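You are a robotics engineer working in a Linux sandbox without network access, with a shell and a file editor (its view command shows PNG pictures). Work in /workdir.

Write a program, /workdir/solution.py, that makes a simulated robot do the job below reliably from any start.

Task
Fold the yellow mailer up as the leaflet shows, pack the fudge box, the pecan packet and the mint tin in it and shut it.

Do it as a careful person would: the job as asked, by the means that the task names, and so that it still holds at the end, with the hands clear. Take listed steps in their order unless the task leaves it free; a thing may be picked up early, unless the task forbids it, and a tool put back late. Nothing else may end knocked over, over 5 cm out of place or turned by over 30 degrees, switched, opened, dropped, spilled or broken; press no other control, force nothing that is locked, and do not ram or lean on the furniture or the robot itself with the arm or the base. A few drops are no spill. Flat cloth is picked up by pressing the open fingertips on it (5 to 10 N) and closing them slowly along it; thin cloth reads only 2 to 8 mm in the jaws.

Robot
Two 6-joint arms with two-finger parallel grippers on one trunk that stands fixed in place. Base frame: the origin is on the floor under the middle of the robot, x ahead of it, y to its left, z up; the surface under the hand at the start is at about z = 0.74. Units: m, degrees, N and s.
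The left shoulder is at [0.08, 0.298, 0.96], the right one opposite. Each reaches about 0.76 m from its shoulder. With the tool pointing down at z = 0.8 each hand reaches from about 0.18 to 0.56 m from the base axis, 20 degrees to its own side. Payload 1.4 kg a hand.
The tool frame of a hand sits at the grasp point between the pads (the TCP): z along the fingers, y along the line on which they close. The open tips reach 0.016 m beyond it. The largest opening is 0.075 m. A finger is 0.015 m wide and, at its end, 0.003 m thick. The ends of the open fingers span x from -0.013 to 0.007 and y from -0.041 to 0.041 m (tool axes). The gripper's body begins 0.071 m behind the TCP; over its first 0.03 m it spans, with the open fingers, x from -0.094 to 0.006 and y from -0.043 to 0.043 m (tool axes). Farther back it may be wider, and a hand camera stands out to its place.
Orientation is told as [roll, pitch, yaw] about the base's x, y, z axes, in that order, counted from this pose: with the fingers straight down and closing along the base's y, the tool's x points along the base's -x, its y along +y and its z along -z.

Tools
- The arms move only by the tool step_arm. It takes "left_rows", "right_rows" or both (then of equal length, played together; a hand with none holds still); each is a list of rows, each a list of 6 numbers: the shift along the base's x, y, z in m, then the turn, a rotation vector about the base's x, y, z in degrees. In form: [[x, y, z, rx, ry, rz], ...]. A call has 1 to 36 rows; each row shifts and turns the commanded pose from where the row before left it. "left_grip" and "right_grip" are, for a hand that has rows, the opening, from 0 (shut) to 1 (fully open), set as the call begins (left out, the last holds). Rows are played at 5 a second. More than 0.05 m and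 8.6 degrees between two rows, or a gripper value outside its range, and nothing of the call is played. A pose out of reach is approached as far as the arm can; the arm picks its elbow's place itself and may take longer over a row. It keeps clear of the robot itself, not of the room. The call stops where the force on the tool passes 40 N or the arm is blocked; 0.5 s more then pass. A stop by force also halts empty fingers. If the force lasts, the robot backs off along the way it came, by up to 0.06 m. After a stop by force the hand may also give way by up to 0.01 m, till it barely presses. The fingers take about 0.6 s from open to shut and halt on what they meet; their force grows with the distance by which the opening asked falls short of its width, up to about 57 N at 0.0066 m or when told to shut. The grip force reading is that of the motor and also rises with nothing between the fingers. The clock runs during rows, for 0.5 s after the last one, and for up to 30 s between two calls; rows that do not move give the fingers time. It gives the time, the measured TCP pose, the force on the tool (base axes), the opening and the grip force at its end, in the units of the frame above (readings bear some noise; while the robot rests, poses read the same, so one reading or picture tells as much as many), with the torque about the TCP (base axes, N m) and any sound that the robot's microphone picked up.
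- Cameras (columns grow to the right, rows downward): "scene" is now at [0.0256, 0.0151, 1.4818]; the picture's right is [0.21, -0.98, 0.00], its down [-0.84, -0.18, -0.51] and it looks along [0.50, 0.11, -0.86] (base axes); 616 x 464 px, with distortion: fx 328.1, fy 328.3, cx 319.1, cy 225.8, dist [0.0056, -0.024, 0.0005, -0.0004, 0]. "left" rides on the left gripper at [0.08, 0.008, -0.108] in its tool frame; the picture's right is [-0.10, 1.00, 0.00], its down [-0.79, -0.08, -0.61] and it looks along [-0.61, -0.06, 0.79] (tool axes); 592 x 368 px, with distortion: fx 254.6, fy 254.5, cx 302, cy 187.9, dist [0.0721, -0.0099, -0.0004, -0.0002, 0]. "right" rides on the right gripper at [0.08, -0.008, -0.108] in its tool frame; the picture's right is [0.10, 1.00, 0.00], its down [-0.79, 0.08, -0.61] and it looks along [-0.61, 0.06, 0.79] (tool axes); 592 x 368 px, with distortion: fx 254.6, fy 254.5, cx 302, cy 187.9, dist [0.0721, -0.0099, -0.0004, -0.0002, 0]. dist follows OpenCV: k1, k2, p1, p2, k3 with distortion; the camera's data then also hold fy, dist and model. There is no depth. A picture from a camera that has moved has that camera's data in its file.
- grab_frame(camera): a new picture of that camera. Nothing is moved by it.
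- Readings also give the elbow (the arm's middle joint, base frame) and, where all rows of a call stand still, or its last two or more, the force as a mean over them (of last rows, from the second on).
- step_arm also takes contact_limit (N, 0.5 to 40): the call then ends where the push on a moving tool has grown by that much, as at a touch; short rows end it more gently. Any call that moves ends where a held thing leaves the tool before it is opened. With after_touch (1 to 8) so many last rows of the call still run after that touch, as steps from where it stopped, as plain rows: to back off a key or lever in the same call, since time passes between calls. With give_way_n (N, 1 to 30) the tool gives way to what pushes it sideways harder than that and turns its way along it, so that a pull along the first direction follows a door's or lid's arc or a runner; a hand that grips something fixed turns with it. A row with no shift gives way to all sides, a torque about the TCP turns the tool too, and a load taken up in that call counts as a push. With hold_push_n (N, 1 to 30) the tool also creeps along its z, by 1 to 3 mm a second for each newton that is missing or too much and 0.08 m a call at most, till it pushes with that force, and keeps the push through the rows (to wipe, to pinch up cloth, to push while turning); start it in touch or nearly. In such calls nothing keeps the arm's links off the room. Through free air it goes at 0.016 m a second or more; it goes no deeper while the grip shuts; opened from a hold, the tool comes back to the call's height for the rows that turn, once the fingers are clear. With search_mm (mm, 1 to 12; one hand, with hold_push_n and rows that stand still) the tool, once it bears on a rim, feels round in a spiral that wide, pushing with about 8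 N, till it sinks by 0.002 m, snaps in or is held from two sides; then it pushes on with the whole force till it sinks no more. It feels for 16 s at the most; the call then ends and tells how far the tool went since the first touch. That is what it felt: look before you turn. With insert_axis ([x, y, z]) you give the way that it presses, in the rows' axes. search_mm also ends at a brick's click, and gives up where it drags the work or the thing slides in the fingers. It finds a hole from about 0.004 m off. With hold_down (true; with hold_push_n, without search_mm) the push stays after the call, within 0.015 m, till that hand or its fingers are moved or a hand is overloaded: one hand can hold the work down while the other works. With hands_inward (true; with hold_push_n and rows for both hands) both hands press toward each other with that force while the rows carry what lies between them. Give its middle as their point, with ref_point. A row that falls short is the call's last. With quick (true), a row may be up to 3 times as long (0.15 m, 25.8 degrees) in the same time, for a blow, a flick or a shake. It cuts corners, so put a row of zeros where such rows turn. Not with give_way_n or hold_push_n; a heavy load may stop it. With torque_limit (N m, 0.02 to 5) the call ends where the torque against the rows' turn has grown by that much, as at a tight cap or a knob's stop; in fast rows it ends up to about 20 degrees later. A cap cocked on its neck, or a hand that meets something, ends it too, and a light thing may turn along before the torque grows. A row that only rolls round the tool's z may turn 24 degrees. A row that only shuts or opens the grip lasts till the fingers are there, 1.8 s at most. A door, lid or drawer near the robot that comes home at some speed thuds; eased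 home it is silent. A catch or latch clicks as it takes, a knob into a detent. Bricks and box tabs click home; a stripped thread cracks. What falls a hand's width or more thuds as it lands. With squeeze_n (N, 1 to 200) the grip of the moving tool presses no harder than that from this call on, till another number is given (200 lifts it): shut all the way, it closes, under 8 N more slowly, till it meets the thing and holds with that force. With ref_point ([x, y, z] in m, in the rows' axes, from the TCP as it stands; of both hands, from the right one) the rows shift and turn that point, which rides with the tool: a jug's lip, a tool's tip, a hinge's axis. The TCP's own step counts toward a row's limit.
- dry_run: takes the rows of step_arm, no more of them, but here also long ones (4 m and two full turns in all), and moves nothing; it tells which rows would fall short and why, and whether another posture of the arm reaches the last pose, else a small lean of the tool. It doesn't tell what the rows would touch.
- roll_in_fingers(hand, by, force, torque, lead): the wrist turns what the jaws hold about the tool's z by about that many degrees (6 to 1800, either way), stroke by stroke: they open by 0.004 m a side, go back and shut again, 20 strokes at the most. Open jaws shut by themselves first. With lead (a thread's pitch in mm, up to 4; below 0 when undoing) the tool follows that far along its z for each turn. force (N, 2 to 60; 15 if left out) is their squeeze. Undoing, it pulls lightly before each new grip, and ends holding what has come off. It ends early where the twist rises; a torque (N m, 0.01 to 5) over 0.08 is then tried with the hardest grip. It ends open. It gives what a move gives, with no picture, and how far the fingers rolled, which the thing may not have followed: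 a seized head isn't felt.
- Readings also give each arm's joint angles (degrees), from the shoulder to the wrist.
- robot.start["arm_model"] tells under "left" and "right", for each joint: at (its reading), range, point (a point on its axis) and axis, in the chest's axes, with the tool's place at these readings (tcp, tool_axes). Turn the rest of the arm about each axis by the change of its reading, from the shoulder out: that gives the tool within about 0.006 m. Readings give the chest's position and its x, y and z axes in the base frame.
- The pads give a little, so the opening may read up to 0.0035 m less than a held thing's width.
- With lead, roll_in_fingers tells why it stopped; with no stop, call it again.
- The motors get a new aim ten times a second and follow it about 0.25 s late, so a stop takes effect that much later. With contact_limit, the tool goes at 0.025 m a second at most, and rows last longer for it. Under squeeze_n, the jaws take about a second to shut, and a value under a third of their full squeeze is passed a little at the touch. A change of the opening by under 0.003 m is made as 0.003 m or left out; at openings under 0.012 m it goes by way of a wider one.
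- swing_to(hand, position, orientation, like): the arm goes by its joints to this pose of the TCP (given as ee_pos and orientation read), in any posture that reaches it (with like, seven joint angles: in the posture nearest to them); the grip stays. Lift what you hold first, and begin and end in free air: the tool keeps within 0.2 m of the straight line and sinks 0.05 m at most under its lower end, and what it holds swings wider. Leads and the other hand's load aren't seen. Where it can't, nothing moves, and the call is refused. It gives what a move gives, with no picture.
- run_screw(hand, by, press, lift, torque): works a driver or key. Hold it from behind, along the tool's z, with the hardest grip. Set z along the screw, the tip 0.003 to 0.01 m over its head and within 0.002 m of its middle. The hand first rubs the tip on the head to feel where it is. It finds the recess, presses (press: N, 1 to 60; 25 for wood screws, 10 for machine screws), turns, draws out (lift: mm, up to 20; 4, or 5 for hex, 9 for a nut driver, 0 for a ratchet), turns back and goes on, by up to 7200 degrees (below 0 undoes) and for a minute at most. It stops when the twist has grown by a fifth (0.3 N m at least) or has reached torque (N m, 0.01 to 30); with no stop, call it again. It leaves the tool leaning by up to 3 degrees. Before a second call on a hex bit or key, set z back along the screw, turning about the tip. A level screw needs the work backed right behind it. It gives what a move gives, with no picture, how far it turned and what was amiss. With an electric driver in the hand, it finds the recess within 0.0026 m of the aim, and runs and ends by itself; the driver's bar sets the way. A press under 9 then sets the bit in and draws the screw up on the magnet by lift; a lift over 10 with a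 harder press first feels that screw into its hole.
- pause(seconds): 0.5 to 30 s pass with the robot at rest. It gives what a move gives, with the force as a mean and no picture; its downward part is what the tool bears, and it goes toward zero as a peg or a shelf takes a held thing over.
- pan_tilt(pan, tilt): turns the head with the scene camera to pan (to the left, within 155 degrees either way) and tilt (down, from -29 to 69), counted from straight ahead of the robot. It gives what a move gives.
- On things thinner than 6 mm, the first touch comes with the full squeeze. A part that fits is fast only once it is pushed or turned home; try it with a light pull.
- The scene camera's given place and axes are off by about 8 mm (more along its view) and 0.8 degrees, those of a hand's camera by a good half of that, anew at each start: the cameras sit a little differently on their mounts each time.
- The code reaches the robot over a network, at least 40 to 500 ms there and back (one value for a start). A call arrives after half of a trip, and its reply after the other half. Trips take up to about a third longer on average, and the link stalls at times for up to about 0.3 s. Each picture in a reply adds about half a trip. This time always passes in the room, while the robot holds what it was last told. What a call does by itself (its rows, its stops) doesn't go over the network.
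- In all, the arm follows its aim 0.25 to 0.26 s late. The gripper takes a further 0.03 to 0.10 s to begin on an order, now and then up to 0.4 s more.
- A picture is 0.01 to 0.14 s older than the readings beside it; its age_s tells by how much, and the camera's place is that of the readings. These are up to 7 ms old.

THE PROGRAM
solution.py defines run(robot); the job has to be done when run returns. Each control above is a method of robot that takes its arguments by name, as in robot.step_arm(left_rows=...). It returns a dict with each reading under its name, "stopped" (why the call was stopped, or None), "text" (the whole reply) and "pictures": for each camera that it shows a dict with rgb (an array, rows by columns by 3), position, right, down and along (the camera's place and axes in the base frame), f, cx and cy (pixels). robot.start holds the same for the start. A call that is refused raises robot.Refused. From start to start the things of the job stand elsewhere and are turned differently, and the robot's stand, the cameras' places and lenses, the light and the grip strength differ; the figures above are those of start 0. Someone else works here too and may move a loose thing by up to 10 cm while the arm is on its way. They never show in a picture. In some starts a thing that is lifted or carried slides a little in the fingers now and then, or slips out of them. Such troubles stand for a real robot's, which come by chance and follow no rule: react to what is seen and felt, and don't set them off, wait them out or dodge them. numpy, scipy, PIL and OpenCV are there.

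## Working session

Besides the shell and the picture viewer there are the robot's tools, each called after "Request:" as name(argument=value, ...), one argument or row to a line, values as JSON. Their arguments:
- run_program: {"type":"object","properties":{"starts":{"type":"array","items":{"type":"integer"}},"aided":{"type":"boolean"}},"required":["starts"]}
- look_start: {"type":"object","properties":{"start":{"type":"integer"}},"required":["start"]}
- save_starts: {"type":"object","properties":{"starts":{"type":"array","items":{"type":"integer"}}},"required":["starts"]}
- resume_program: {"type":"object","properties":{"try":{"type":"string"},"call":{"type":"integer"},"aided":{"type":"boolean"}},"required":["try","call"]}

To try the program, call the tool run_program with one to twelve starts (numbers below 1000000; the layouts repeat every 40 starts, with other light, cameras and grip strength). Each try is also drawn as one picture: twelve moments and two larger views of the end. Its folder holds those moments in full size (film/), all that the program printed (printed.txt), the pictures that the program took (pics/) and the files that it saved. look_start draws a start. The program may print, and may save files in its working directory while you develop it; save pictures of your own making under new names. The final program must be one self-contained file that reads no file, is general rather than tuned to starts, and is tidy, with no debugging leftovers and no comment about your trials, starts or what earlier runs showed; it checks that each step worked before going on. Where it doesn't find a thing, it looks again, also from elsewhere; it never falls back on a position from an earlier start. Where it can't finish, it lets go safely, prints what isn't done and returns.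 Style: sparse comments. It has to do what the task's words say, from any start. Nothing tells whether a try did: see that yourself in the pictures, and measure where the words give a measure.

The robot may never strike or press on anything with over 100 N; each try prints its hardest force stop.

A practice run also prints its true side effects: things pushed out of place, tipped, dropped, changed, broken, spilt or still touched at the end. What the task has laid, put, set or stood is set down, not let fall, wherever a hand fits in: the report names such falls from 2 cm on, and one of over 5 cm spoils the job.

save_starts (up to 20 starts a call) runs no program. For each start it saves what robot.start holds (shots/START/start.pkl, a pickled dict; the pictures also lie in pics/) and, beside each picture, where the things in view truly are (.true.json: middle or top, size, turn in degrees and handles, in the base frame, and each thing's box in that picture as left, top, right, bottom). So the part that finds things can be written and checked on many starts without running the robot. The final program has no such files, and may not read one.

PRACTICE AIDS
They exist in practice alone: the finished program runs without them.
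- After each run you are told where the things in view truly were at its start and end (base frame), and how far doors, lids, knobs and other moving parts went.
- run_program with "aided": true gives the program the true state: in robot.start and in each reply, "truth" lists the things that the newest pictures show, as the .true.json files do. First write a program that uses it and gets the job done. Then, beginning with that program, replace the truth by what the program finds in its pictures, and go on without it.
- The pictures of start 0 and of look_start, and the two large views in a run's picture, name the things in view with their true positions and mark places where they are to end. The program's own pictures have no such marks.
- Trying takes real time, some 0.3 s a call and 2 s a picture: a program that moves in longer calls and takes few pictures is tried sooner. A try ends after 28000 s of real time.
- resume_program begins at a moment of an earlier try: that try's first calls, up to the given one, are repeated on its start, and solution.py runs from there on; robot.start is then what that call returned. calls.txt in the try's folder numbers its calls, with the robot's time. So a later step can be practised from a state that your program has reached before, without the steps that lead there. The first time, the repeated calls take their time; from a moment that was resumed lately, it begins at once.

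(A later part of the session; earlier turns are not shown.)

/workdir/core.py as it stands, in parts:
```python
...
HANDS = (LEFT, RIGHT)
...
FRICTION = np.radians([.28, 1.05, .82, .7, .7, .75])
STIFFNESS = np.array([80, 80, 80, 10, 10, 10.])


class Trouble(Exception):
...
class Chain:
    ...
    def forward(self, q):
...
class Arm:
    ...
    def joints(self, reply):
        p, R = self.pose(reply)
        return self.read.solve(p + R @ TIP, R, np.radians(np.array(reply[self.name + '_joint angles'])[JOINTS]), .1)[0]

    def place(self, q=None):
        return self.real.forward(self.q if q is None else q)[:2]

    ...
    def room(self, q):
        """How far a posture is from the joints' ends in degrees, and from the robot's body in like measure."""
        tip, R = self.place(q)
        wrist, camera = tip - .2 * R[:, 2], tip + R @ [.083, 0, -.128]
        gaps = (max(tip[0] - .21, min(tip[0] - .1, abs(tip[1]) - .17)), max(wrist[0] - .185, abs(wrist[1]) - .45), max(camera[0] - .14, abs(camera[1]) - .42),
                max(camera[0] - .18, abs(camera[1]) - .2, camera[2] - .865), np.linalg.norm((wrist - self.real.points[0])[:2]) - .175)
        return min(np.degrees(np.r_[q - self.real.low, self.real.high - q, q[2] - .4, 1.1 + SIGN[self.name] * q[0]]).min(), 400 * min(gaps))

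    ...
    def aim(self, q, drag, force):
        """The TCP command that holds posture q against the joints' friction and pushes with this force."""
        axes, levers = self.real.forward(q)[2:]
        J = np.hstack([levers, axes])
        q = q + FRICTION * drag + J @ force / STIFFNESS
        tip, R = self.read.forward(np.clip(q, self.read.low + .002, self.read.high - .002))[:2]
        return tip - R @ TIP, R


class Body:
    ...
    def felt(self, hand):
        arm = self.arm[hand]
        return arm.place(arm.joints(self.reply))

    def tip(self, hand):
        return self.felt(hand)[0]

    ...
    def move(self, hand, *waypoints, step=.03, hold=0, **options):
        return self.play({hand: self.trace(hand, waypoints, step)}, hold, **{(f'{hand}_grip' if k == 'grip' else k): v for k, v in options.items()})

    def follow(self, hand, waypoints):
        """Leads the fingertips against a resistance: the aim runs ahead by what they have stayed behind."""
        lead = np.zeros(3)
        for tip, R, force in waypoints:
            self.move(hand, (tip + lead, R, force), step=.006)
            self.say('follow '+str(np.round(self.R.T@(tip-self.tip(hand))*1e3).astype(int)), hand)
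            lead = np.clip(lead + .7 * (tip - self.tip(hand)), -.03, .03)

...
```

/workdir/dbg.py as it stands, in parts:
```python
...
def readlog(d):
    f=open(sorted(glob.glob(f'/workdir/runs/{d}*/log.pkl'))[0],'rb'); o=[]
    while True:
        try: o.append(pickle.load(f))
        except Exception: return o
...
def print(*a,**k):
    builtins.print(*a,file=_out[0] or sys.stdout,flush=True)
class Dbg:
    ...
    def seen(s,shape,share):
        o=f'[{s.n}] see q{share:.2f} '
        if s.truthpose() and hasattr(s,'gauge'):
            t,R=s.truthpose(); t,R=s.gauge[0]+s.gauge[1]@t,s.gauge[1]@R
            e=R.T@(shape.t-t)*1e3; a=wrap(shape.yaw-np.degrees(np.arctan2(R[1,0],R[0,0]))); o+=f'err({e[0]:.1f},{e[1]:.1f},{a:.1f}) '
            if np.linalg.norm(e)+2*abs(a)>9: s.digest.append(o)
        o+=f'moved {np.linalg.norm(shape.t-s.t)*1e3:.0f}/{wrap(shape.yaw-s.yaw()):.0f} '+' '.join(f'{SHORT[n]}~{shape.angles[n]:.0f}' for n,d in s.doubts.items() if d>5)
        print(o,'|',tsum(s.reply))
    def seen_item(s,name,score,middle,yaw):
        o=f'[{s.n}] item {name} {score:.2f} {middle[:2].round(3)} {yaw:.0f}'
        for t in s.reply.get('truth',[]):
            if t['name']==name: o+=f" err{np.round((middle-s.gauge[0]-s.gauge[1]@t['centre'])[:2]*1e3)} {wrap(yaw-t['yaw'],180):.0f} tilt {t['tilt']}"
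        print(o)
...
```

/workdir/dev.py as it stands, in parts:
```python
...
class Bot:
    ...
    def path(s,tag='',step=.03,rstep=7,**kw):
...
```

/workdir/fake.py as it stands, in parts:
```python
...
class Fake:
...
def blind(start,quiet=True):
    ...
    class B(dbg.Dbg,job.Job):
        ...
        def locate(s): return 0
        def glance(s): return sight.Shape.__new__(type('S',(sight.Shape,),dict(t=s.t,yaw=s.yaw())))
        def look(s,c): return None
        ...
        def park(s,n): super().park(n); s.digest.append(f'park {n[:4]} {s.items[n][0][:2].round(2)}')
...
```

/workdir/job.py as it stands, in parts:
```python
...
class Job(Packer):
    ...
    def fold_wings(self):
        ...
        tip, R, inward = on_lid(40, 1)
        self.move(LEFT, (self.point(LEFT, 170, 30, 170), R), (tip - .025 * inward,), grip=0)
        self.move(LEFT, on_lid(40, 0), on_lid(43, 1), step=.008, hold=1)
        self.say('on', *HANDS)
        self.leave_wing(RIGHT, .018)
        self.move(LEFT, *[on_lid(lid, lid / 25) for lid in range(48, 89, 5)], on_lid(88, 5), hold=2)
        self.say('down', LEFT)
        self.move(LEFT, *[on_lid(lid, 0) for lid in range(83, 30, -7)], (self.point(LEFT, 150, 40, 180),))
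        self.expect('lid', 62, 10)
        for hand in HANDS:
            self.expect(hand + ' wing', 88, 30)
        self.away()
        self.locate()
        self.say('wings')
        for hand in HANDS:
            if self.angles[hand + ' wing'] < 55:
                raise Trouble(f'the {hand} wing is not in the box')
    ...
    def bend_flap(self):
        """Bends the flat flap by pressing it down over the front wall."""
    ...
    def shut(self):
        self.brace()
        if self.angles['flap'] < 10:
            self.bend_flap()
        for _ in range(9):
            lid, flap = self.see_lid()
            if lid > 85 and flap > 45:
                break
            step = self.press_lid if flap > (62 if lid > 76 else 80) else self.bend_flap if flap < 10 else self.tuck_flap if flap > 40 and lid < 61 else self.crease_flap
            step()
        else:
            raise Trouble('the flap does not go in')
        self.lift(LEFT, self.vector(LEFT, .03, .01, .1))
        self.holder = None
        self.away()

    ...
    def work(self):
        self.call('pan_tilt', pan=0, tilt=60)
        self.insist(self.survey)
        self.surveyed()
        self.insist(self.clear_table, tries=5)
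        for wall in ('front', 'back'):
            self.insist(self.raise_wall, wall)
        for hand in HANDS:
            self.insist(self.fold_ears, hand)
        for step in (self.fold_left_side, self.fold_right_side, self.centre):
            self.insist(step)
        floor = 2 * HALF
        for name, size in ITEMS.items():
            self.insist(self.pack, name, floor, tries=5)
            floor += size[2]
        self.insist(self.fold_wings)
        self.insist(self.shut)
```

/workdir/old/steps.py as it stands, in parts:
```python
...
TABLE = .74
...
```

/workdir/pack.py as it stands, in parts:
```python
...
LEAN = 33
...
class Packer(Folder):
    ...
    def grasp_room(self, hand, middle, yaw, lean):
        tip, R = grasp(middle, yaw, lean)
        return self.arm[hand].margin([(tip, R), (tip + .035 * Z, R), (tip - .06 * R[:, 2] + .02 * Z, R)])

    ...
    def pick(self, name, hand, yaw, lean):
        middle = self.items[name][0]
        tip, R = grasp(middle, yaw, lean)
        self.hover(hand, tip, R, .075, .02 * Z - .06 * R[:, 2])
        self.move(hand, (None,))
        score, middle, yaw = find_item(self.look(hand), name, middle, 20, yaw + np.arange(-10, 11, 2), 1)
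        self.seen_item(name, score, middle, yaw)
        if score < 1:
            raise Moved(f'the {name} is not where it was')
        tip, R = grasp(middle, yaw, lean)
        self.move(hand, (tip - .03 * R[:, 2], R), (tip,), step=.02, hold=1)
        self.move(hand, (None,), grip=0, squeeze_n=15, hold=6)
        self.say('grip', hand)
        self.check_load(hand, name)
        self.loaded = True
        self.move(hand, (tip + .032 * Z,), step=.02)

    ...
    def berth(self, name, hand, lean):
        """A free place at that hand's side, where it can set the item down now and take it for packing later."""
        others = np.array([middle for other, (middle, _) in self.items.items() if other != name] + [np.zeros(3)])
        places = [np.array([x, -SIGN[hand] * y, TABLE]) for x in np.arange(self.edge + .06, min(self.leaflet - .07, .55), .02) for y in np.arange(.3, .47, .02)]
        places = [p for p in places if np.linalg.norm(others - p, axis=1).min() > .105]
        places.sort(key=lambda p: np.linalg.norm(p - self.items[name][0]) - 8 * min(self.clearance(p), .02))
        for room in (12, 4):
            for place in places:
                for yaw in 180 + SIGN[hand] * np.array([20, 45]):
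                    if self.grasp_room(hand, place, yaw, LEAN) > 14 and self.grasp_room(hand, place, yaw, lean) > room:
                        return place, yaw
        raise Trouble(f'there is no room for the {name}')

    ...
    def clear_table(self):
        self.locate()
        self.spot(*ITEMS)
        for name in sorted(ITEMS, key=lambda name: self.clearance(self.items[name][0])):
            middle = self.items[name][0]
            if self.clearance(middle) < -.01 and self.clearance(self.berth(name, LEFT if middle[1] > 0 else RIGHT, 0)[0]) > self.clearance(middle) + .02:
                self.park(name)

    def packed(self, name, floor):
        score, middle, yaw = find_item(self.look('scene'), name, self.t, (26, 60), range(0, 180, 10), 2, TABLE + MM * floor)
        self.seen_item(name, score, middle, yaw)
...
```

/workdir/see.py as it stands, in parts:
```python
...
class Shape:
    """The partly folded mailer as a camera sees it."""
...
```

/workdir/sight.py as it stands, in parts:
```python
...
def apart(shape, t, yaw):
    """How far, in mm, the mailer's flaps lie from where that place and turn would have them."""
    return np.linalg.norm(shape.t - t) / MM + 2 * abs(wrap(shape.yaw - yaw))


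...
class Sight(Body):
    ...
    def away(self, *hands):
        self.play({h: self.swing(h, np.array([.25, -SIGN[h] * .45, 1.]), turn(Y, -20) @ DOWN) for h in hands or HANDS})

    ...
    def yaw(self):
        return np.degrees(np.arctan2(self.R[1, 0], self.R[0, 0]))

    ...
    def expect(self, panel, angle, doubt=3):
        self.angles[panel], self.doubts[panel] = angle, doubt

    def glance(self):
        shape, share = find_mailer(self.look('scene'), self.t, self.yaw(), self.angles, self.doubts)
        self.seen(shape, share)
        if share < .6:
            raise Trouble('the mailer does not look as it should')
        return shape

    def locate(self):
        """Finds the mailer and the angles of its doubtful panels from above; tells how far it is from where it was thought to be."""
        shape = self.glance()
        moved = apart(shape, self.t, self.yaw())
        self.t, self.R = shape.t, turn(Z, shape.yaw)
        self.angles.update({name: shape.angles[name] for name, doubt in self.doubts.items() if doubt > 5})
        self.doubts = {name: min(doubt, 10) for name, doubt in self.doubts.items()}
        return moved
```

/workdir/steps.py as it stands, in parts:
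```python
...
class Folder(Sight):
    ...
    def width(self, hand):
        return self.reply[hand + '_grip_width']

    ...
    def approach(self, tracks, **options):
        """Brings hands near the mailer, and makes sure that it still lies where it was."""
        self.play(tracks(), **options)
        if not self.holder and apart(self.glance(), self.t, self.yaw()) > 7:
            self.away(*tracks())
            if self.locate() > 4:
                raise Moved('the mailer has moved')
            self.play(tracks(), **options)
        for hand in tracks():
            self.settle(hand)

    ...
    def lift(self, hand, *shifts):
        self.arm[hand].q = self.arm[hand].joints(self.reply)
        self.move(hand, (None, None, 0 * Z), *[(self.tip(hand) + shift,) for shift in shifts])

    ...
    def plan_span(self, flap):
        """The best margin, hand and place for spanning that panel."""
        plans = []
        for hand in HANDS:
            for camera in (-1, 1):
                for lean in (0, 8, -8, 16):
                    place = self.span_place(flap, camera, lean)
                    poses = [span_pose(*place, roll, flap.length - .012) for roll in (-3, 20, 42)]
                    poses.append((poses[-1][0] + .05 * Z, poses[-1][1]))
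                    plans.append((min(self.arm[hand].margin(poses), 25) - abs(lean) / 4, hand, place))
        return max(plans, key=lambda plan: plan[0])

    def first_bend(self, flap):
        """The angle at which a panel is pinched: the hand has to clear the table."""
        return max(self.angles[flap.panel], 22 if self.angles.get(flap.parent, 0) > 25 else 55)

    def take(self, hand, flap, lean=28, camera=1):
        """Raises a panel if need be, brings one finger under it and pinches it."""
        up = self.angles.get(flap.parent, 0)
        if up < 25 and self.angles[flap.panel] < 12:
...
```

```bash
cd /workdir && python3 - <<'E'
import re
def sub(f,a,b,n=1):
    s=open(f).read(); assert s.count(a)>=1,(f,a); open(f,'w').write(s.replace(a,b) if n==0 else s.replace(a,b,n))
sub('core.py','''        tip, R = self.place(q)
        wrist, camera = tip - .2 * R[:, 2], tip + R @ [.083, 0, -.128]
        gaps = (max(tip[0] - .21, min(tip[0] - .1, abs(tip[1]) - .17)), max(wrist[0] - .185, abs(wrist[1]) - .45), max(camera[0] - .14, abs(camera[1]) - .42),
                max(camera[0] - .18, abs(camera[1]) - .2, camera[2] - .865), np.linalg.norm((wrist - self.real.points[0])[:2]) - .175)
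''','''        tip, R = self.read.forward(q)[:2]
        wrist, camera, *corners = tip + np.array([(0, 0, -.2), (.083, 0, -.128), (-.094, -.043, -.11), (-.094, .043, -.11)]) @ R.T
        gaps = (max(tip[0] - .21, min(tip[0] - .1, abs(tip[1]) - .17)), max(wrist[0] - .185, abs(wrist[1]) - .45), max(camera[0] - .14, abs(camera[1]) - .42),
                max(camera[0] - .18, abs(camera[1]) - .2, camera[2] - .865), np.linalg.norm((wrist - self.read.points[0])[:2]) - .175,
                *[max(x - .175, abs(y) - .2, z - .915) for x, y, z in corners])
''')
sub('core.py','''        J = np.hstack([levers, axes])
        q = q + FRICTION * drag + J @ force / STIFFNESS
''','''        give = np.hstack([levers, axes]) @ force / STIFFNESS
        q = q + FRICTION * drag + give / max(1, np.abs(give).max() / MOST_GIVE)
''')
sub('core.py','''STIFFNESS = np.array([80, 80, 80, 10, 10, 10.])
''','''STIFFNESS = np.array([80, 80, 80, 10, 10, 10.])
MOST_GIVE = np.radians(7.5)
''')
E
cat > tmp/give.py <<'E'
import sys; sys.path.insert(0,'/workdir')
from dbg import *
for run in sys.argv[1:]:
    L=readlog(run); print(run)
    for e in L:
        if e['name']!='step_arm': continue
        d=e['d']
        for h in HANDS:
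            if h+'_rows' not in e['args']: continue
            a=d['arm'][h]; ax,lv=a.real.forward(a.q)[2:]; g=np.degrees(np.hstack([lv,ax])@a.force/STIFFNESS)
            if abs(g).max()>6: print('  ',e['n'],h[0],g.round(1),np.linalg.norm(a.force[:3]).round())
E
python3 tmp/give.py 104_start10 104_start25 103_start3 104_start11
```

```text
104_start10
   71 r [ 0.   3.8  2.3  7.6  3.6 -1.4] 11.0
   72 r [ 0.   3.8  2.3  7.5  3.4 -1.3] 11.0
   78 r [ 0.   3.8  2.3  7.6  3.5 -1.4] 11.0
   79 r [ 0.   3.8  2.3  7.5  3.4 -1.3] 11.0
   85 r [ 0.   3.8  2.3  7.7  3.7 -1.5] 11.0
   86 r [ 0.   3.8  2.3  7.5  3.4 -1.3] 11.0
   89 r [ 0.   3.8  2.3  7.6  3.7 -1.4] 11.0
   90 r [ 0.   3.8  2.3  7.5  3.4 -1.3] 11.0
   151 r [ 0.   3.7  1.9  1.8  6.4 -1.5] 11.0
   155 r [ 0.   3.7  1.9  1.9  6.3 -1.4] 11.0
   189 l [-0.   2.5  0.9 -6.  -4.2  1.5] 11.0
   193 l [-0.   2.5  0.8 -6.2 -4.3  1.6] 11.0
   238 r [ 0.   2.5  0.8 -6.3 -4.5  1.6] 11.0
   245 r [ 0.   2.5  0.8 -6.2 -4.4  1.6] 11.0
   249 r [ 0.   2.5  0.8 -6.2 -4.4  1.6] 11.0
   290 r [ 1.   2.6  1.4  3.2 -6.2  1. ] 12.0
   305 l [-0.   5.5  3.5  6.5 -4.7  0.4] 21.0
   311 l [-0.   6.5  4.2  7.7 -5.6  0.4] 25.0
   344 r [ 0.1  5.8  3.7  7.1 -4.4  0.4] 21.0
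   354 r [ 0.   4.4  3.2  6.3 -2.4  0. ] 16.0
   507 l [0.5 6.2 3.7 8.9 4.3 0.6] 15.0
   517 l [0.5 6.2 3.7 8.9 4.5 0.6] 15.0
104_start25
   96 r [-0.   3.6  2.3  9.1  2.1 -1.4] 11.0
   97 r [-0.   3.6  2.3  8.9  2.  -1.3] 11.0
   103 r [-0.   3.6  2.3  9.2  2.1 -1.4] 11.0
   117 r [-0.   3.6  2.2  9.2  2.2 -1.4] 11.0
   118 r [-0.   3.6  2.3  8.9  2.  -1.3] 11.0
   121 r [-0.   3.6  2.2  9.4  2.3 -1.5] 11.0
103_start3
   499 l [0.5 6.2 3.7 8.9 4.4 0.6] 15.0
   550 l [0.5 6.2 3.7 8.9 4.4 0.6] 15.0
   559 r [ 0.   3.8  2.7 11.4  3.7 -1.9] 12.0
   569 l [0.5 6.2 3.7 8.9 4.4 0.6] 15.0
104_start11
```

```bash
cd /workdir && cat > ed.py <<'E'
def sub(f,a,b,n=1):
    s=open(f).read(); assert s.count(a)>=1,(f,a); open(f,'w').write(s.replace(a,b) if n==0 else s.replace(a,b,n))
E
python3 - <<'E'
from ed import sub
sub('core.py','MOST_GIVE = np.radians(7.5)','MOST_GIVE = np.radians(8)')
sub('sight.py','''        self.seen(shape, share)
        if share < .6:
            raise Trouble('the mailer does not look as it should')
        return shape
''','''        self.seen(shape, share)
        return shape, share
''')
sub('sight.py','''        shape = self.glance()
        moved''','''        shape, share = self.glance()
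        if share < .6:
            raise Trouble('the mailer does not look as it should')
        moved''')
sub('steps.py','apart(self.glance(), self.t','apart(self.glance()[0], self.t')
sub('fake.py',"def glance(s): return sight.Shape.__new__(type('S',(sight.Shape,),dict(t=s.t,yaw=s.yaw())))","def glance(s): return sight.Shape.__new__(type('S',(sight.Shape,),dict(t=s.t,yaw=s.yaw()))),1")
sub('pack.py','''middle, 20, yaw + np.arange(-10, 11, 2), 1)
        self.seen_item(name, score, middle, yaw)
        if score < 1:''','''middle, 20, yaw + np.arange(-24, 25, 2), 1)
        self.seen_item(name, score, middle, yaw)
        if score < 1:''')
sub('pack.py','''        self.move(hand, (tip - .03 * R[:, 2], R), (tip,), step=.02, hold=1)
''','''        self.follow(hand, [(tip - gap * R[:, 2], R, 0 * Z) for gap in (.04, .03, .022, 0)])
''')
sub('pack.py','''                self.park(name)

    def packed''','''                self.park(name)
                self.locate()

    def packed''')
sub('job.py',"self.expect('lid', 62, 10)","self.expect('lid', 62, 5)")
sub('job.py','''        if self.angles['flap'] < 10:
            self.bend_flap()
        for _ in range(9):''','''        for _ in range(10):''')
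sub('job.py','''        for hand in HANDS:
            self.arm[hand].q = self.arm[hand].joints(self.reply)
            if self.tip(hand)[2] < .97:
                loaded, self.loaded = self.loaded, False
                if loaded and self.width(hand) > .038 and self.reply[hand + '_gripper_force'] > 5:
                    with suppress(Trouble):
                        self.move(hand, ([*self.tip(hand)[:2], TABLE + .008], None, 0 * Z), step=.005, contact_limit=8)
                self.move(hand, (None,), grip=min(self.width(hand) + .025, .075) / .075, squeeze_n=200, hold=3)
                for shift in (-.03 * self.felt(hand)[1][:, 2], .06 * Z):
                    with suppress(Trouble):
                        self.lift(hand, shift)
        self.holder = None
        self.away()

    def insist(self, step, *args, tries=3):
''','''        low = [hand for hand in HANDS if self.tip(hand)[2] < .97]
        loaded, self.loaded, self.holder = self.loaded, False, None
        for hand in low:
            self.arm[hand].q, self.arm[hand].force = self.arm[hand].joints(self.reply), np.zeros(6)
        for hand in low:
            with suppress(Trouble):
                if loaded and self.width(hand) > .038 and self.reply[hand + '_gripper_force'] > 5:
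                    self.move(hand, ([*self.tip(hand)[:2], TABLE + .008],), step=.005, contact_limit=8)
            with suppress(Trouble):
                self.move(hand, (None,), hold=1)
                self.move(hand, (None,), grip=min(self.width(hand) + .025, .075) / .075, squeeze_n=200, hold=3)
        for hand in low:
            for shift in (-.03 * self.felt(hand)[1][:, 2], .06 * Z):
                with suppress(Trouble):
                    self.lift(hand, shift)
        self.away()

    def insist(self, step, *args, tries=5):
''')
sub('job.py','self.insist(self.clear_table, tries=5)','self.insist(self.clear_table)')
sub('job.py','self.insist(self.pack, name, floor, tries=5)','self.insist(self.pack, name, floor)')
E
(python3 fake.py $(seq 0 19) > tmp/b1.txt 2>&1 &  python3 fake.py $(seq 20 39) > tmp/b2.txt 2>&1; wait); cat tmp/b1.txt tmp/b2.txt | cut -c1-330
```

```text
0 864s 477 park mint [ 0.44 -0.38]; park peca [0.52 0.42]; lead; lead; lead; lead; park fudg [0.32 0.4 ]
1 824s 453 park mint [ 0.34 -0.42]; park peca [0.34 0.38]; lead; lead; lead
2 826s 459 park mint [ 0.36 -0.38]; park peca [0.44 0.38]; lead; lead; park fudg [0.32 0.34]
3 800s 440 park peca [0.51 0.44]; lead; lead; lead
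4 800s 444 park mint [ 0.33 -0.38]; park peca [0.39 0.38]; lead; lead
5 849s 463 park fudg [0.32 0.38]; park peca [0.52 0.36]; lead; lead; lead; lead
6 841s 462 park fudg [0.41 0.38]; park peca [0.55 0.34]; lead; lead; lead; lead
7 824s 460 park fudg [0.38 0.38]; park mint [ 0.48 -0.42]; park peca [0.54 0.36]; lead; lead
8 805s 443 park mint [ 0.32 -0.38]; park peca [0.52 0.36]; lead; lead
9 787s 432 park mint [ 0.32 -0.38]; lead; lead
10 867s 474 park peca [0.52 0.38]; park mint [ 0.46 -0.38]; lead; lead; lead; rake fudge box; park fudg [0.44 0.3 ]
11 823s 457 park fudg [0.32 0.38]; park peca [0.24 0.46]; lead; lead; park mint [ 0.3  -0.42]
12 833s 466 park fudg [0.38 0.38]; park peca [0.52 0.36]; park mint [ 0.42 -0.38]; lead; lead; lead
13 802s 440 park fudg [0.5  0.36]; lead; lead; lead
14 846s 463 park peca [0.52 0.36]; park fudg [0.32 0.38]; lead; lead; lead; lead
15 853s 466 park mint [ 0.4  -0.38]; lead; lead; lead; lead; rake pecan packet; park peca [0.5 0.3]
16 819s 448 park mint [ 0.5  -0.36]; lead; lead; lead; lead
17 782s 436 park mint [ 0.34 -0.38]; park fudg [0.28 0.46]; lead
18 815s 447 park mint [ 0.4  -0.38]; lead; lead; lead; lead
19 794s 438 park peca [0.3 0.4]; lead; lead; lead
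20 778s 429 park mint [ 0.38 -0.38]; lead; lead
21 811s 441 park mint [ 0.52 -0.36]; lead; lead; lead
22 781s 431 park mint [ 0.32 -0.38]; lead; lead
23 849s 469 park mint [ 0.41 -0.38]; park peca [0.55 0.34]; lead; lead; lead; park fudg [0.35 0.36]
24 878s 482 rake pecan packet; park peca [0.52 0.4 ]; park mint [ 0.42 -0.38]; park fudg [0.4  0.38]; lead; lead; lead; lead
25 884s 473 rake mint tin; park mint [ 0.53 -0.36]; rake pecan packet; rake pecan packet; park peca [0.47 0.38]; lead; lead; lead; rake fudge box; [368] 693s TROUBLE pack there is no room for the fudge box lay_in>park>park>berth | 
26 802s 440 park mint [ 0.52 -0.36]; lead; lead; lead
27 833s 466 park fudg [0.38 0.38]; park peca [0.54 0.36]; park mint [ 0.32 -0.38]; lead; lead; lead
28 796s 439 park mint [ 0.54 -0.36]; lead; lead; lead
29 855s 476 park peca [0.36 0.38]; park fudg [0.52 0.36]; park mint [ 0.52 -0.36]; lead; lead; lead; lead
30 859s 476 park fudg [0.5  0.36]; park peca [0.32 0.38]; park mint [ 0.34 -0.44]; lead; lead; lead; lead
31 788s 431 park peca [0.52 0.36]; lead; lead
32 804s 443 park peca [0.38 0.38]; park mint [ 0.32 -0.44]; lead; lead
33 855s 475 park peca [0.52 0.36]; park mint [ 0.34 -0.38]; park fudg [0.32 0.38]; lead; lead; lead; lead
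34 815s 457 park peca [0.55 0.34]; park fudg [0.33 0.38]; park mint [ 0.39 -0.38]; lead; lead
35 875s 477 park mint [ 0.55 -0.34]; park fudg [0.39 0.44]; park peca [0.53 0.4 ]; lead; lead; lead; lead
36 801s 445 park peca [0.32 0.42]; park fudg [0.42 0.38]; lead; lead
37 828s 459 park fudg [0.32 0.38]; park peca [0.5  0.36]; park mint [ 0.32 -0.38]; lead; lead
38 818s 458 park peca [0.5  0.36]; park fudg [0.32 0.38]; lead; lead; park mint [ 0.3 -0.4]
39 839s 463 park mint [ 0.32 -0.38]; rake pecan packet; park peca [0.38 0.38]; park fudg [0.28 0.42]; lead; lead
```

```bash
cd /workdir && python3 - <<'E'
from ed import sub
sub('pack.py','np.arange(.3, .47, .02)]','np.arange(.26, .47, .02)]')
sub('pack.py','''        for room in (12, 4):
            for place in places:
                for yaw in 180 + SIGN[hand] * np.array([20, 45]):
                    if self.grasp_room(hand, place, yaw, LEAN) > 14 and self.grasp_room(hand, place, yaw, lean) > room:''','''        for later, now in ((14, 12), (14, 4), (8, 3)):
            for place in places:
                for yaw in 180 + SIGN[hand] * np.array([20, 45]):
                    if self.grasp_room(hand, place, yaw, LEAN) > later and self.grasp_room(hand, place, yaw, lean) > now:''')
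E
(python3 fake.py $(seq 0 19) > tmp/c1.txt 2>&1 &  python3 fake.py $(seq 20 39) > tmp/c2.txt 2>&1; wait); diff <(cat tmp/b1.txt tmp/b2.txt) <(cat tmp/c1.txt tmp/c2.txt) | grep '^>' | cut -c1-330
```

```text
> 10 867s 474 park peca [0.52 0.38]; park mint [ 0.46 -0.38]; lead; lead; lead; rake fudge box; park fudg [0.52 0.26]
> 25 931s 502 rake mint tin; park mint [ 0.53 -0.36]; rake pecan packet; rake pecan packet; park peca [0.47 0.38]; lead; lead; lead; rake fudge box; park fudg [0.51 0.28]
```

Request:
run_program(
  starts=[5,10,11,17,22,25,1,2,6,8],
  aided=true,
)

```text
start 5: the program ran to its end; ended at 983 s after 536 calls; force stops 1, the hardest at 40 N; side effects: none; picture: runs/105_start5/film.png
truly, at the start (base frame, m): yellow mailer middle [0.342, -0.091, 0.741], turned -89.0 degrees; fudge box middle [0.292, 0.199, 0.749], turned 75.0 degrees; yellow mailer inside top [0.346, -0.091, 0.743], turned -89.0 degrees; pecan packet middle [0.491, 0.238, 0.748], turned -126.0 degrees; mint tin middle [0.584, -0.305, 0.748], turned 133.0 degrees; yellow mailer front wall middle [0.255, -0.093, 0.741], turned to 0.0 degrees (shut 90.0, open 0.0); yellow mailer right front ear middle [0.259, -0.206, 0.741], turned to -0.0 degrees (shut 90.0, open 0.0); yellow mailer right outer wall middle [0.345, -0.217, 0.741], turned to -0.0 degrees (shut 90.0, open 0.0); yellow mailer left front ear middle [0.254, 0.021, 0.741], turned to -0.0 degrees (shut 90.0, open 0.0); yellow mailer back wall middle [0.428, -0.089, 0.741], turned to -0.0 degrees (shut 90.0, open 0.0); yellow mailer left wall top middle [0.338, 0.071, 0.741], turned to 0.0 degrees (shut 90.0, open 0.0); yellow mailer left outer wall middle [0.339, 0.035, 0.741], turned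 to -0.0 degrees (shut 90.0, open 0.0); yellow mailer right wall top middle [0.345, -0.253, 0.741], turned to 0.0 degrees (shut 90.0, open 0.0); yellow mailer left inner wall middle [0.337, 0.106, 0.741], turned to 0.0 degrees (shut 90.0, open 0.0); yellow mailer right back ear middle [0.429, -0.202, 0.741], turned to 0.0 degrees (shut 90.0, open 0.0); yellow mailer right inner wall middle [0.346, -0.288, 0.741], turned to 0.0 degrees (shut 90.0, open 0.0)
truly, at the end (base frame, m): yellow mailer middle [0.429, -0.022, 0.795], turned -64.0 degrees; pecan packet middle [0.358, -0.053, 0.759], turned 22.0 degrees; yellow mailer left lid wing middle [0.291, 0.018, 0.811], turned to 52.9 degrees (shut 90.0, open 0.0); yellow mailer left wall top middle [0.331, 0.031, 0.795], turned to 87.6 degrees (shut 90.0, open 0.0); yellow mailer left outer wall middle [0.358, 0.048, 0.795], turned to 89.6 degrees (shut 90.0, open 0.0); yellow mailer lid middle [0.326, -0.071, 0.829], turned to 20.8 degrees (shut 90.0, open 0.0); yellow mailer back wall middle [0.399, -0.036, 0.849], turned to 91.0 degrees (shut 90.0, open 0.0); yellow mailer tuck flap middle [0.265, -0.101, 0.788], turned to 24.6 degrees (shut 90.0, open 0.0); yellow mailer right wall top middle [0.41, -0.131, 0.795], turned to 92.6 degrees (shut 90.0, open 0.0); yellow mailer right lid wing middle [0.376, -0.158, 0.814], turned to 42.2 degrees (shut 90.0, open 0.0); yellow mailer right outer wall middle [0.44, -0.12, 0.795], turned to 89.6 degrees (shut 90.0, open 0.0)
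truly, parts that move: yellow mailer front wall turns from 90 (shut) to 0 (open) degrees: 0 at the start, -0.1 to 140.2 on the way, 90.1 at the end; yellow mailer right front ear turns from 90 (shut) to 0 (open) degrees: -0 at the start, -17.9 to 147.2 on the way, 89.5 at the end; yellow mailer right outer wall turns from 90 (shut) to 0 (open) degrees: -0 at the start, -0.7 to 90.4 on the way, 89.6 at the end; yellow mailer left front ear turns from 90 (shut) to 0 (open) degrees: -0 at the start, -5.2 to 150.3 on the way, 89.5 at the end; yellow mailer back wall turns from 90 (shut) to 0 (open) degrees: -0 at the start, -0.4 to 139.7 on the way, 91 at the end; yellow mailer left wall top turns from 90 (shut) to 0 (open) degrees: 0 at the start, -3.7 to 99.2 on the way, 87.6 at the end; yellow mailer left outer wall turns from 90 (shut) to 0 (open) degrees: -0 at the start, -1.7 to 90.4 on the way, 89.6 at the end; yellow mailer right wall top turns from 90 (shut) to 0 (open) degrees: 0 at the start, -3.2 to 99.3 on the way, 92.6 at the end
DIGEST
[515] see q0.60 err(-8.3,-66.3,35.5) 
[518] 952s TROUBLE shut stopped in row 7 (left hand): the force on the tool passed its limit at 40 N (the readings are from after the stop); the commanded pose is now the
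[524] see q0.77 err(-12.8,-103.6,89.7) 
[527] 968s TROUBLE shut a move fell short brace>move>play | M[0.428, -0.02, 0.795] y-64 t90 F=90 B=91 lo=89.6 lt=87.6 ro=89.6 rt=92.6 L=21 lw=43 rw=42 T=25 
[533] see q0.81 err(-11.8,-105.7,89.4) 
[536] 983s TROUBLE shut a move fell short brace>move>play | M[0.429, -0.022, 0.795] y-64 t90 F=90 B=91 lo=89.6 lt=87.6 ro=89.6 rt=92.6 L=21 lw=53 rw=42 T=25 
[536] FAILED Trouble('a move fell short')
[536] 983s END 04:17:22 04:33:39 | M[0.429, -0.022, 0.795] y-64 t90 F=90 B=91 lo=89.6 lt=87.6 ro=89.6 rt=92.6 L=21 lw=53 rw=42 T=25

start 10: the program ran to its end; ended at 1344 s after 771 calls; force stops 0; side effects: none; picture: runs/105_start10/film.png
truly, at the start (base frame, m): yellow mailer middle [0.457, 0.037, 0.741], turned -83.0 degrees; fudge box middle [0.641, 0.367, 0.749], turned -85.0 degrees; yellow mailer inside top [0.461, 0.038, 0.743], turned -83.0 degrees; pecan packet middle [0.54, 0.277, 0.748], turned 72.0 degrees; mint tin middle [0.457, -0.327, 0.748], turned -22.0 degrees; yellow mailer right front ear middle [0.386, -0.086, 0.741], turned to -0.0 degrees (shut 90.0, open 0.0); yellow mailer front wall middle [0.371, 0.027, 0.741], turned to 0.0 degrees (shut 90.0, open 0.0); yellow mailer right outer wall middle [0.472, -0.088, 0.741], turned to -0.0 degrees (shut 90.0, open 0.0); yellow mailer right wall top middle [0.476, -0.123, 0.741], turned to 0.0 degrees (shut 90.0, open 0.0); yellow mailer right inner wall middle [0.48, -0.158, 0.741], turned to 0.0 degrees (shut 90.0, open 0.0); yellow mailer left front ear middle [0.359, 0.14, 0.741], turned to -0.0 degrees (shut 90.0, open 0.0); yellow mailer right back ear middle [0.555, -0.065, 0.741], turned to 0.0 degrees (shut 90.0, open 0.0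); yellow mailer back wall middle [0.543, 0.048, 0.741], turned to -0.0 degrees (shut 90.0, open 0.0); yellow mailer left outer wall middle [0.442, 0.163, 0.741], turned to -0.0 degrees (shut 90.0, open 0.0); yellow mailer left wall top middle [0.438, 0.198, 0.741], turned to 0.0 degrees (shut 90.0, open 0.0); yellow mailer right lid wing middle [0.64, -0.047, 0.741], turned to 0.0 degrees (shut 90.0, open 0.0)
truly, at the end (base frame, m): yellow mailer middle [0.447, 0.002, 0.741], turned -77.0 degrees; pecan packet middle [0.446, 0.003, 0.769], turned -168.0 degrees
truly, parts that move: yellow mailer right front ear turns from 90 (shut) to 0 (open) degrees: -0 at the start, -5.6 to 146.6 on the way, 89.5 at the end; yellow mailer front wall turns from 90 (shut) to 0 (open) degrees: 0 at the start, -1 to 140.6 on the way, 89.3 at the end; yellow mailer right outer wall turns from 90 (shut) to 0 (open) degrees: -0 at the start, -2.2 to 90.4 on the way, 89.6 at the end; yellow mailer right wall top turns from 90 (shut) to 0 (open) degrees: 0 at the start, -4 to 99.3 on the way, 92.4 at the end; yellow mailer right inner wall turns from 90 (shut) to 0 (open) degrees: 0 at the start, -0.7 to 111 on the way, 86.9 at the end; yellow mailer left front ear turns from 90 (shut) to 0 (open) degrees: -0 at the start, -17.5 to 146.8 on the way, 89.5 at the end; yellow mailer right back ear turns from 90 (shut) to 0 (open) degrees: 0 at the start, -5.7 to 145 on the way, 89.5 at the end; yellow mailer back wall turns from 90 (shut) to 0 (open) degrees: -0 at the start, -0.3 to 140.4 on the way, 91 at the end
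DIGEST
[65] 110s TROUBLE clear_table stopped in row 1 (right hand): the held thing left the tool; the commanded pose is now the measured one park>play | M[0.457, 0.037, 0.741] y
[478] 884s TROUBLE pack stopped in row 2 (right hand): the held thing left the tool; the commanded pose is now the measured one lay_in>move>play | M[0.45, 0.004, 0.741] y
[697] 1220s TROUBLE shut a move fell short tuck_flap>follow>move>play>play | M[0.451, 0.005, 0.741] y-82 t0 F=91 B=91 lfe=90 lt=92.3 li=87.1 ro=89.6 rt=92.7 ri=86.7 L=84 
[771] 1344s END 04:16:55 04:38:22 | M[0.447, 0.002, 0.741] y-77 t0

start 11: the program ran to its end; ended at 1283 s after 672 calls; force stops 0; side effects: none; picture: runs/105_start11/film.png
truly, at the start (base frame, m): yellow mailer middle [0.362, -0.248, 0.741], turned -30.0 degrees; fudge box middle [0.251, 0.009, 0.749], turned -111.0 degrees; yellow mailer inside top [0.364, -0.245, 0.743], turned -30.0 degrees; pecan packet middle [0.229, 0.19, 0.748], turned -83.0 degrees; mint tin middle [0.195, -0.486, 0.748], turned 102.0 degrees; yellow mailer front wall middle [0.318, -0.323, 0.741], turned to 0.0 degrees (shut 90.0, open 0.0); yellow mailer left lid wing middle [0.356, -0.047, 0.741], turned to 0.0 degrees (shut 90.0, open 0.0); yellow mailer left back ear middle [0.306, -0.117, 0.741], turned to 0.0 degrees (shut 90.0, open 0.0); yellow mailer right front ear middle [0.417, -0.379, 0.741], turned to -0.0 degrees (shut 90.0, open 0.0); yellow mailer left front ear middle [0.22, -0.265, 0.741], turned to -0.0 degrees (shut 90.0, open 0.0); yellow mailer left inner wall middle [0.191, -0.149, 0.741], turned to 0.0 degrees (shut 90.0, open 0.0); yellow mailer left wall top middle [0.222, -0.167, 0.741], turned to 0.0 degrees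 (shut 90.0, open 0.0); yellow mailer right outer wall middle [0.471, -0.311, 0.741], turned to -0.0 degrees (shut 90.0, open 0.0); yellow mailer left outer wall middle [0.253, -0.185, 0.741], turned to -0.0 degrees (shut 90.0, open 0.0); yellow mailer right wall top middle [0.502, -0.329, 0.741], turned to 0.0 degrees (shut 90.0, open 0.0); yellow mailer lid middle [0.448, -0.1, 0.741], turned to -0.0 degrees (shut 90.0, open 0.0)
truly, at the end (base frame, m): yellow mailer middle [0.36, -0.049, 0.795], turned -55.0 degrees; pecan packet middle [0.299, -0.086, 0.764], turned -152.0 degrees; yellow mailer left outer wall middle [0.279, 0.008, 0.795], turned to 89.6 degrees (shut 90.0, open 0.0); yellow mailer left wall top middle [0.255, -0.013, 0.795], turned to 91.5 degrees (shut 90.0, open 0.0); yellow mailer left lid wing middle [0.215, -0.03, 0.813], turned to 44.7 degrees (shut 90.0, open 0.0); yellow mailer back wall middle [0.333, -0.068, 0.849], turned to 91.1 degrees (shut 90.0, open 0.0); yellow mailer lid middle [0.267, -0.115, 0.828], turned to 21.1 degrees (shut 90.0, open 0.0); yellow mailer front wall middle [0.334, -0.068, 0.742], turned to 90.2 degrees (shut 90.0, open 0.0); yellow mailer tuck flap middle [0.215, -0.152, 0.784], turned to 34.4 degrees (shut 90.0, open 0.0); yellow mailer right inner wall middle [0.383, -0.138, 0.795], turned to 86.1 degrees (shut 90.0, open 0.0); yellow mailer right wall top middle [0.359, -0.16, 0.795], turned to 93.2 degrees (shut 90.0, open 0.0); yellow mailer right outer wall middle [0.387, -0.144, 0.795], turned to 89.6 degrees (shut 90.0, open 0.0); yellow mailer right lid wing middle [0.33, -0.193, 0.813], turned to 42.4 degrees (shut 90.0, open 0.0)
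truly, parts that move: yellow mailer front wall turns from 90 (shut) to 0 (open) degrees: 0 at the start, 0 to 140.7 on the way, 90.2 at the end; yellow mailer left lid wing turns from 90 (shut) to 0 (open) degrees: 0 at the start, 0 to 100.4 on the way, 44.7 at the end; yellow mailer left back ear turns from 90 (shut) to 0 (open) degrees: 0 at the start, -5.3 to 144.6 on the way, 89.5 at the end; yellow mailer right front ear turns from 90 (shut) to 0 (open) degrees: -0 at the start, -8.6 to 148 on the way, 89.5 at the end; yellow mailer left front ear turns from 90 (shut) to 0 (open) degrees: -0 at the start, -5.9 to 150.8 on the way, 89.5 at the end; yellow mailer left inner wall turns from 90 (shut) to 0 (open) degrees: 0 at the start, 0 to 111.2 on the way, 87.7 at the end; yellow mailer left wall top turns from 90 (shut) to 0 (open) degrees: 0 at the start, -2.8 to 98.8 on the way, 91.5 at the end; yellow mailer right outer wall turns from 90 (shut) to 0 (open) degrees: -0 at the start, -0.5 to 90.4 on the way, 89.6 at the end
DIGEST
[649] see q0.67 err(-2.0,-63.5,32.7) 
[654] 1250s TROUBLE shut the right hand cannot reach [ 0.374 -0.211  0.91 ] see_lid>glide>swing>posture | M[0.364, -0.04, 0.795] y-58 t90 F=90 B=91 lo=89.6 lt=91.6 ro=89.
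[660] see q0.78 err(-13.3,-71.6,90.4) 
[663] 1266s TROUBLE shut a move fell short brace>move>play | M[0.357, -0.046, 0.795] y-55 t90 F=90 B=91 lo=89.6 lt=91.6 ro=89.6 rt=93.2 ri=86.1 L=21 lw=45 rw=42 T=34 
[669] see q0.84 err(-34.9,-74.6,91.9) 
[672] 1283s TROUBLE shut a move fell short brace>move>play | M[0.36, -0.049, 0.795] y-55 t90 F=90 B=91 lo=89.6 lt=91.5 ro=89.6 rt=93.2 ri=86.1 L=21 lw=45 rw=42 T=34 
[672] FAILED Trouble('a move fell short')
[672] 1283s END 04:16:58 04:36:30 | M[0.36, -0.049, 0.795] y-55 t90 F=90 B=91 lo=89.6 lt=91.5 ro=89.6 rt=93.2 ri=86.1 L=21 lw=45 rw=42 T=34

start 17: the program ran to its end; ended at 990 s after 480 calls; force stops 0; side effects: none; picture: runs/105_start17/film.png
truly, at the start (base frame, m): yellow mailer middle [0.423, 0.134, 0.741], turned 55.0 degrees; fudge box middle [0.287, 0.399, 0.749], turned 51.0 degrees; yellow mailer inside top [0.42, 0.137, 0.743], turned 55.0 degrees; pecan packet middle [0.479, 0.461, 0.748], turned -28.0 degrees; mint tin middle [0.343, -0.254, 0.748], turned 67.0 degrees; yellow mailer left inner wall middle [0.31, -0.027, 0.741], turned to 0.0 degrees (shut 90.0, open 0.0); yellow mailer right lid wing middle [0.344, 0.32, 0.741], turned to 0.0 degrees (shut 90.0, open 0.0); yellow mailer left wall top middle [0.33, 0.002, 0.741], turned to 0.0 degrees (shut 90.0, open 0.0); yellow mailer left outer wall middle [0.351, 0.031, 0.741], turned to -0.0 degrees (shut 90.0, open 0.0); yellow mailer left back ear middle [0.288, 0.09, 0.741], turned to 0.0 degrees (shut 90.0, open 0.0); yellow mailer right back ear middle [0.419, 0.276, 0.741], turned to 0.0 degrees (shut 90.0, open 0.0); yellow mailer lid middle [0.283, 0.233, 0.741], turned to -0.0 degrees (shut 90.0, open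 0.0); yellow mailer tuck flap middle [0.217, 0.28, 0.741], turned to -0.0 degrees (shut 90.0, open 0.0); yellow mailer left front ear middle [0.427, -0.008, 0.741], turned to -0.0 degrees (shut 90.0, open 0.0); yellow mailer back wall middle [0.352, 0.184, 0.741], turned to -0.0 degrees (shut 90.0, open 0.0); yellow mailer left lid wing middle [0.222, 0.147, 0.741], turned to 0.0 degrees (shut 90.0, open 0.0)
truly, at the end (base frame, m): yellow mailer middle [0.339, -0.007, 0.79], turned -88.0 degrees; fudge box middle [0.297, 0.46, 0.749], turned -19.0 degrees; pecan packet middle [0.479, 0.461, 0.748], turned -28.0 degrees; mint tin middle [0.343, -0.382, 0.748], turned 40.0 degrees; yellow mailer right inner wall middle [0.418, -0.16, 0.825], turned to 16.3 degrees (shut 90.0, open 0.0); yellow mailer right wall top middle [0.389, -0.145, 0.812], turned to 0.7 degrees (shut 90.0, open 0.0); yellow mailer right front ear middle [0.358, -0.103, 0.842], turned to 74.7 degrees (shut 90.0, open 0.0); yellow mailer right outer wall middle [0.364, -0.122, 0.801], turned to 47.7 degrees (shut 90.0, open 0.0); yellow mailer left front ear middle [0.352, 0.089, 0.842], turned to 76.1 degrees (shut 90.0, open 0.0); yellow mailer left outer wall middle [0.357, 0.11, 0.8], turned to 45.2 degrees (shut 90.0, open 0.0); yellow mailer left inner wall middle [0.397, 0.107, 0.819], turned to 73.3 degrees (shut 90.0, open 0.0)
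truly, parts that move: yellow mailer left inner wall turns from 90 (shut) to 0 (open) degrees: 0 at the start, -0.1 to 137.3 on the way, 73.3 at the end; yellow mailer right lid wing turns from 90 (shut) to 0 (open) degrees: 0 at the start, -1.7 to 0.5 on the way, 0.1 at the end; yellow mailer left wall top turns from 90 (shut) to 0 (open) degrees: 0 at the start, -2.6 to 60.8 on the way, 33.3 at the end; yellow mailer left outer wall turns from 90 (shut) to 0 (open) degrees: -0 at the start, -1.3 to 90.5 on the way, 45.2 at the end; yellow mailer left back ear turns from 90 (shut) to 0 (open) degrees: 0 at the start, -16.7 to 143.5 on the way, 110.6 at the end; yellow mailer right back ear turns from 90 (shut) to 0 (open) degrees: 0 at the start, -6.9 to 144.3 on the way, 74.3 at the end; yellow mailer lid turns from 90 (shut) to 0 (open) degrees: -0 at the start, -0.3 to 0.2 on the way, -0.1 at the end; yellow mailer tuck flap turns from 90 (shut) to 0 (open) degrees: -0 at the start, -0 to 0.2 on the way, 0.2 at the end
DIGEST
[474] see q0.78 err(12.6,75.9,-0.7) 
[474] 978s TROUBLE fold_left_side the mailer has moved hold_front>take>near>approach | M[0.336, 0.013, 0.791] y-90 t66 F=141 lfe=76 rfe=75 lo=45 lt=34 li=74.0 ro=49 ri=16
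[476] see q0.77 err(11.4,75.2,-1.3) 
[478] see q0.74 err(-1.0,73.2,-0.3) 
[480] see q0.75 err(13.8,72.3,-2.5) 
[480] 989s TROUBLE fold_left_side the mailer has moved hold_front>take>near>approach | M[0.339, -0.007, 0.79] y-88 t65 F=139 lfe=76 rfe=75 lo=45 lt=33 li=73.3 ro=48 ri=16
[480] FAILED Moved('the mailer has moved')
[480] 989s END 04:16:55 04:35:27 | M[0.339, -0.007, 0.79] y-88 t65 F=139 lfe=76 rfe=75 lo=45 lt=33 li=73.3 ro=48 ri=16

start 22: the program ran to its end; ended at 934 s after 491 calls; force stops 0; side effects: none; picture: runs/105_start22/film.png
truly, at the start (base frame, m): yellow mailer middle [0.468, 0.041, 0.741], turned 73.0 degrees; fudge box middle [0.351, 0.493, 0.749], turned 165.0 degrees; yellow mailer inside top [0.464, 0.043, 0.743], turned 73.0 degrees; pecan packet middle [0.475, 0.373, 0.748], turned -1.0 degrees; mint tin middle [0.269, -0.122, 0.748], turned 152.0 degrees; yellow mailer left lid wing middle [0.273, -0.01, 0.741], turned to 0.0 degrees (shut 90.0, open 0.0); yellow mailer left back ear middle [0.353, -0.043, 0.741], turned to 0.0 degrees (shut 90.0, open 0.0); yellow mailer lid middle [0.303, 0.092, 0.741], turned to -0.0 degrees (shut 90.0, open 0.0); yellow mailer tuck flap middle [0.226, 0.115, 0.741], turned to -0.0 degrees (shut 90.0, open 0.0); yellow mailer back wall middle [0.385, 0.067, 0.741], turned to -0.0 degrees (shut 90.0, open 0.0); yellow mailer right lid wing middle [0.334, 0.193, 0.741], turned to 0.0 degrees (shut 90.0, open 0.0); yellow mailer left outer wall middle [0.431, -0.079, 0.741], turned to -0.0 degrees (shut 90.0, open 0.0); yellow mailer left wall top middle [0.42, -0.113, 0.741], turned to 0.0 degrees (shut 90.0, open 0.0); yellow mailer left inner wall middle [0.41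, -0.147, 0.741], turned to 0.0 degrees (shut 90.0, open 0.0); yellow mailer right back ear middle [0.419, 0.175, 0.741], turned to 0.0 degrees (shut 90.0, open 0.0); yellow mailer right inner wall middle [0.525, 0.23, 0.741], turned to 0.0 degrees (shut 90.0, open 0.0)
truly, at the end (base frame, m): yellow mailer middle [0.348, 0.032, 0.791], turned -107.0 degrees; fudge box middle [0.351, 0.493, 0.749], turned 165.0 degrees; yellow mailer inside top [0.351, 0.031, 0.788], turned -107.0 degrees; pecan packet middle [0.475, 0.373, 0.748], turned -1.0 degrees; mint tin middle [0.319, -0.382, 0.748], turned -135.0 degrees; yellow mailer left wall top middle [0.419, 0.172, 0.802], turned to 30.9 degrees (shut 90.0, open 0.0); yellow mailer right inner wall middle [0.374, -0.137, 0.825], turned to 15.7 degrees (shut 90.0, open 0.0); yellow mailer left front ear middle [0.392, 0.118, 0.843], turned to 77.5 degrees (shut 90.0, open 0.0); yellow mailer left outer wall middle [0.396, 0.146, 0.796], turned to 23.4 degrees (shut 90.0, open 0.0); yellow mailer left inner wall middle [0.441, 0.15, 0.815], turned to 66.7 degrees (shut 90.0, open 0.0); yellow mailer right wall top middle [0.351, -0.114, 0.812], turned to 1.2 degrees (shut 90.0, open 0.0); yellow mailer right front ear middle [0.335, -0.064, 0.843], turned to 76.9 degrees (shut 90.0, open 0.0); yellow mailer right outer wall middle [0.335, -0.084, 0.801], turned to 48.9 degrees (shut 90.0, open 0.0)
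truly, parts that move: yellow mailer left lid wing turns from 90 (shut) to 0 (open) degrees: 0 at the start, -3.1 to 3.9 on the way, 1.3 at the end; yellow mailer left back ear turns from 90 (shut) to 0 (open) degrees: 0 at the start, -4.8 to 145.8 on the way, 74 at the end; yellow mailer lid turns from 90 (shut) to 0 (open) degrees: -0 at the start, -1.3 to 0.6 on the way, 0 at the end; yellow mailer tuck flap turns from 90 (shut) to 0 (open) degrees: -0 at the start, -0.1 to -0 on the way, 0 at the end; yellow mailer back wall turns from 90 (shut) to 0 (open) degrees: -0 at the start, -0.1 to 139.7 on the way, 70.1 at the end; yellow mailer right lid wing turns from 90 (shut) to 0 (open) degrees: 0 at the start, -24.3 to 0.8 on the way, -8.8 at the end; yellow mailer left outer wall turns from 90 (shut) to 0 (open) degrees: -0 at the start, -0.3 to 90.5 on the way, 23.4 at the end; yellow mailer left wall top turns from 90 (shut) to 0 (open) degrees: 0 at the start, -3 to 60.5 on the way, 30.9 at the end
DIGEST
[485] see q0.69 err(-4.0,71.8,-22.9) 
[485] 922s TROUBLE fold_left_side the mailer has moved hold_front>take>near>approach | M[0.35, 0.027, 0.791] y-108 t68 F=139 lfe=78 rfe=77 lo=24 lt=34 li=71.4 ro=49 rt=-2
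[487] see q0.70 err(-1.1,66.9,-19.4) 
[489] see q0.86 err(4.1,62.0,-10.7) 
[491] see q0.69 err(-0.9,66.4,-19.5) 
[491] 934s TROUBLE fold_left_side the mailer has moved hold_front>take>near>approach | M[0.348, 0.032, 0.791] y-107 t66 F=138 lfe=78 rfe=77 lo=23 lt=31 li=66.7 ro=49 rt=-
[491] FAILED Moved('the mailer has moved')
[491] 934s END 04:17:23 04:34:05 | M[0.348, 0.032, 0.791] y-107 t66 F=138 lfe=78 rfe=77 lo=23 lt=31 li=66.7 ro=49 rt=-22 ri=16

start 25: the program ran to its end; ended at 246 s after 134 calls; force stops 0; side effects: care box left front ear is still touched; care box left inner is still touched; picture: runs/105_start25/film.png
truly, at the start (base frame, m): yellow mailer middle [0.452, -0.044, 0.741], turned -116.0 degrees; fudge box middle [0.579, 0.346, 0.749], turned 100.0 degrees; yellow mailer inside top [0.455, -0.046, 0.743], turned -116.0 degrees; pecan packet middle [0.707, 0.111, 0.748], turned -92.0 degrees; mint tin middle [0.705, -0.29, 0.748], turned 50.0 degrees; yellow mailer right inner wall middle [0.364, -0.221, 0.741], turned to 0.0 degrees (shut 90.0, open 0.0); yellow mailer right wall top middle [0.38, -0.189, 0.741], turned to 0.0 degrees (shut 90.0, open 0.0); yellow mailer right outer wall middle [0.396, -0.157, 0.741], turned to -0.0 degrees (shut 90.0, open 0.0); yellow peg middle [0.435, 0.88, 0.748], turned 8.0 degrees; yellow mailer right back ear middle [0.477, -0.184, 0.741], turned to 0.0 degrees (shut 90.0, open 0.0); yellow mailer right front ear middle [0.325, -0.108, 0.741], turned to -0.0 degrees (shut 90.0, open 0.0)
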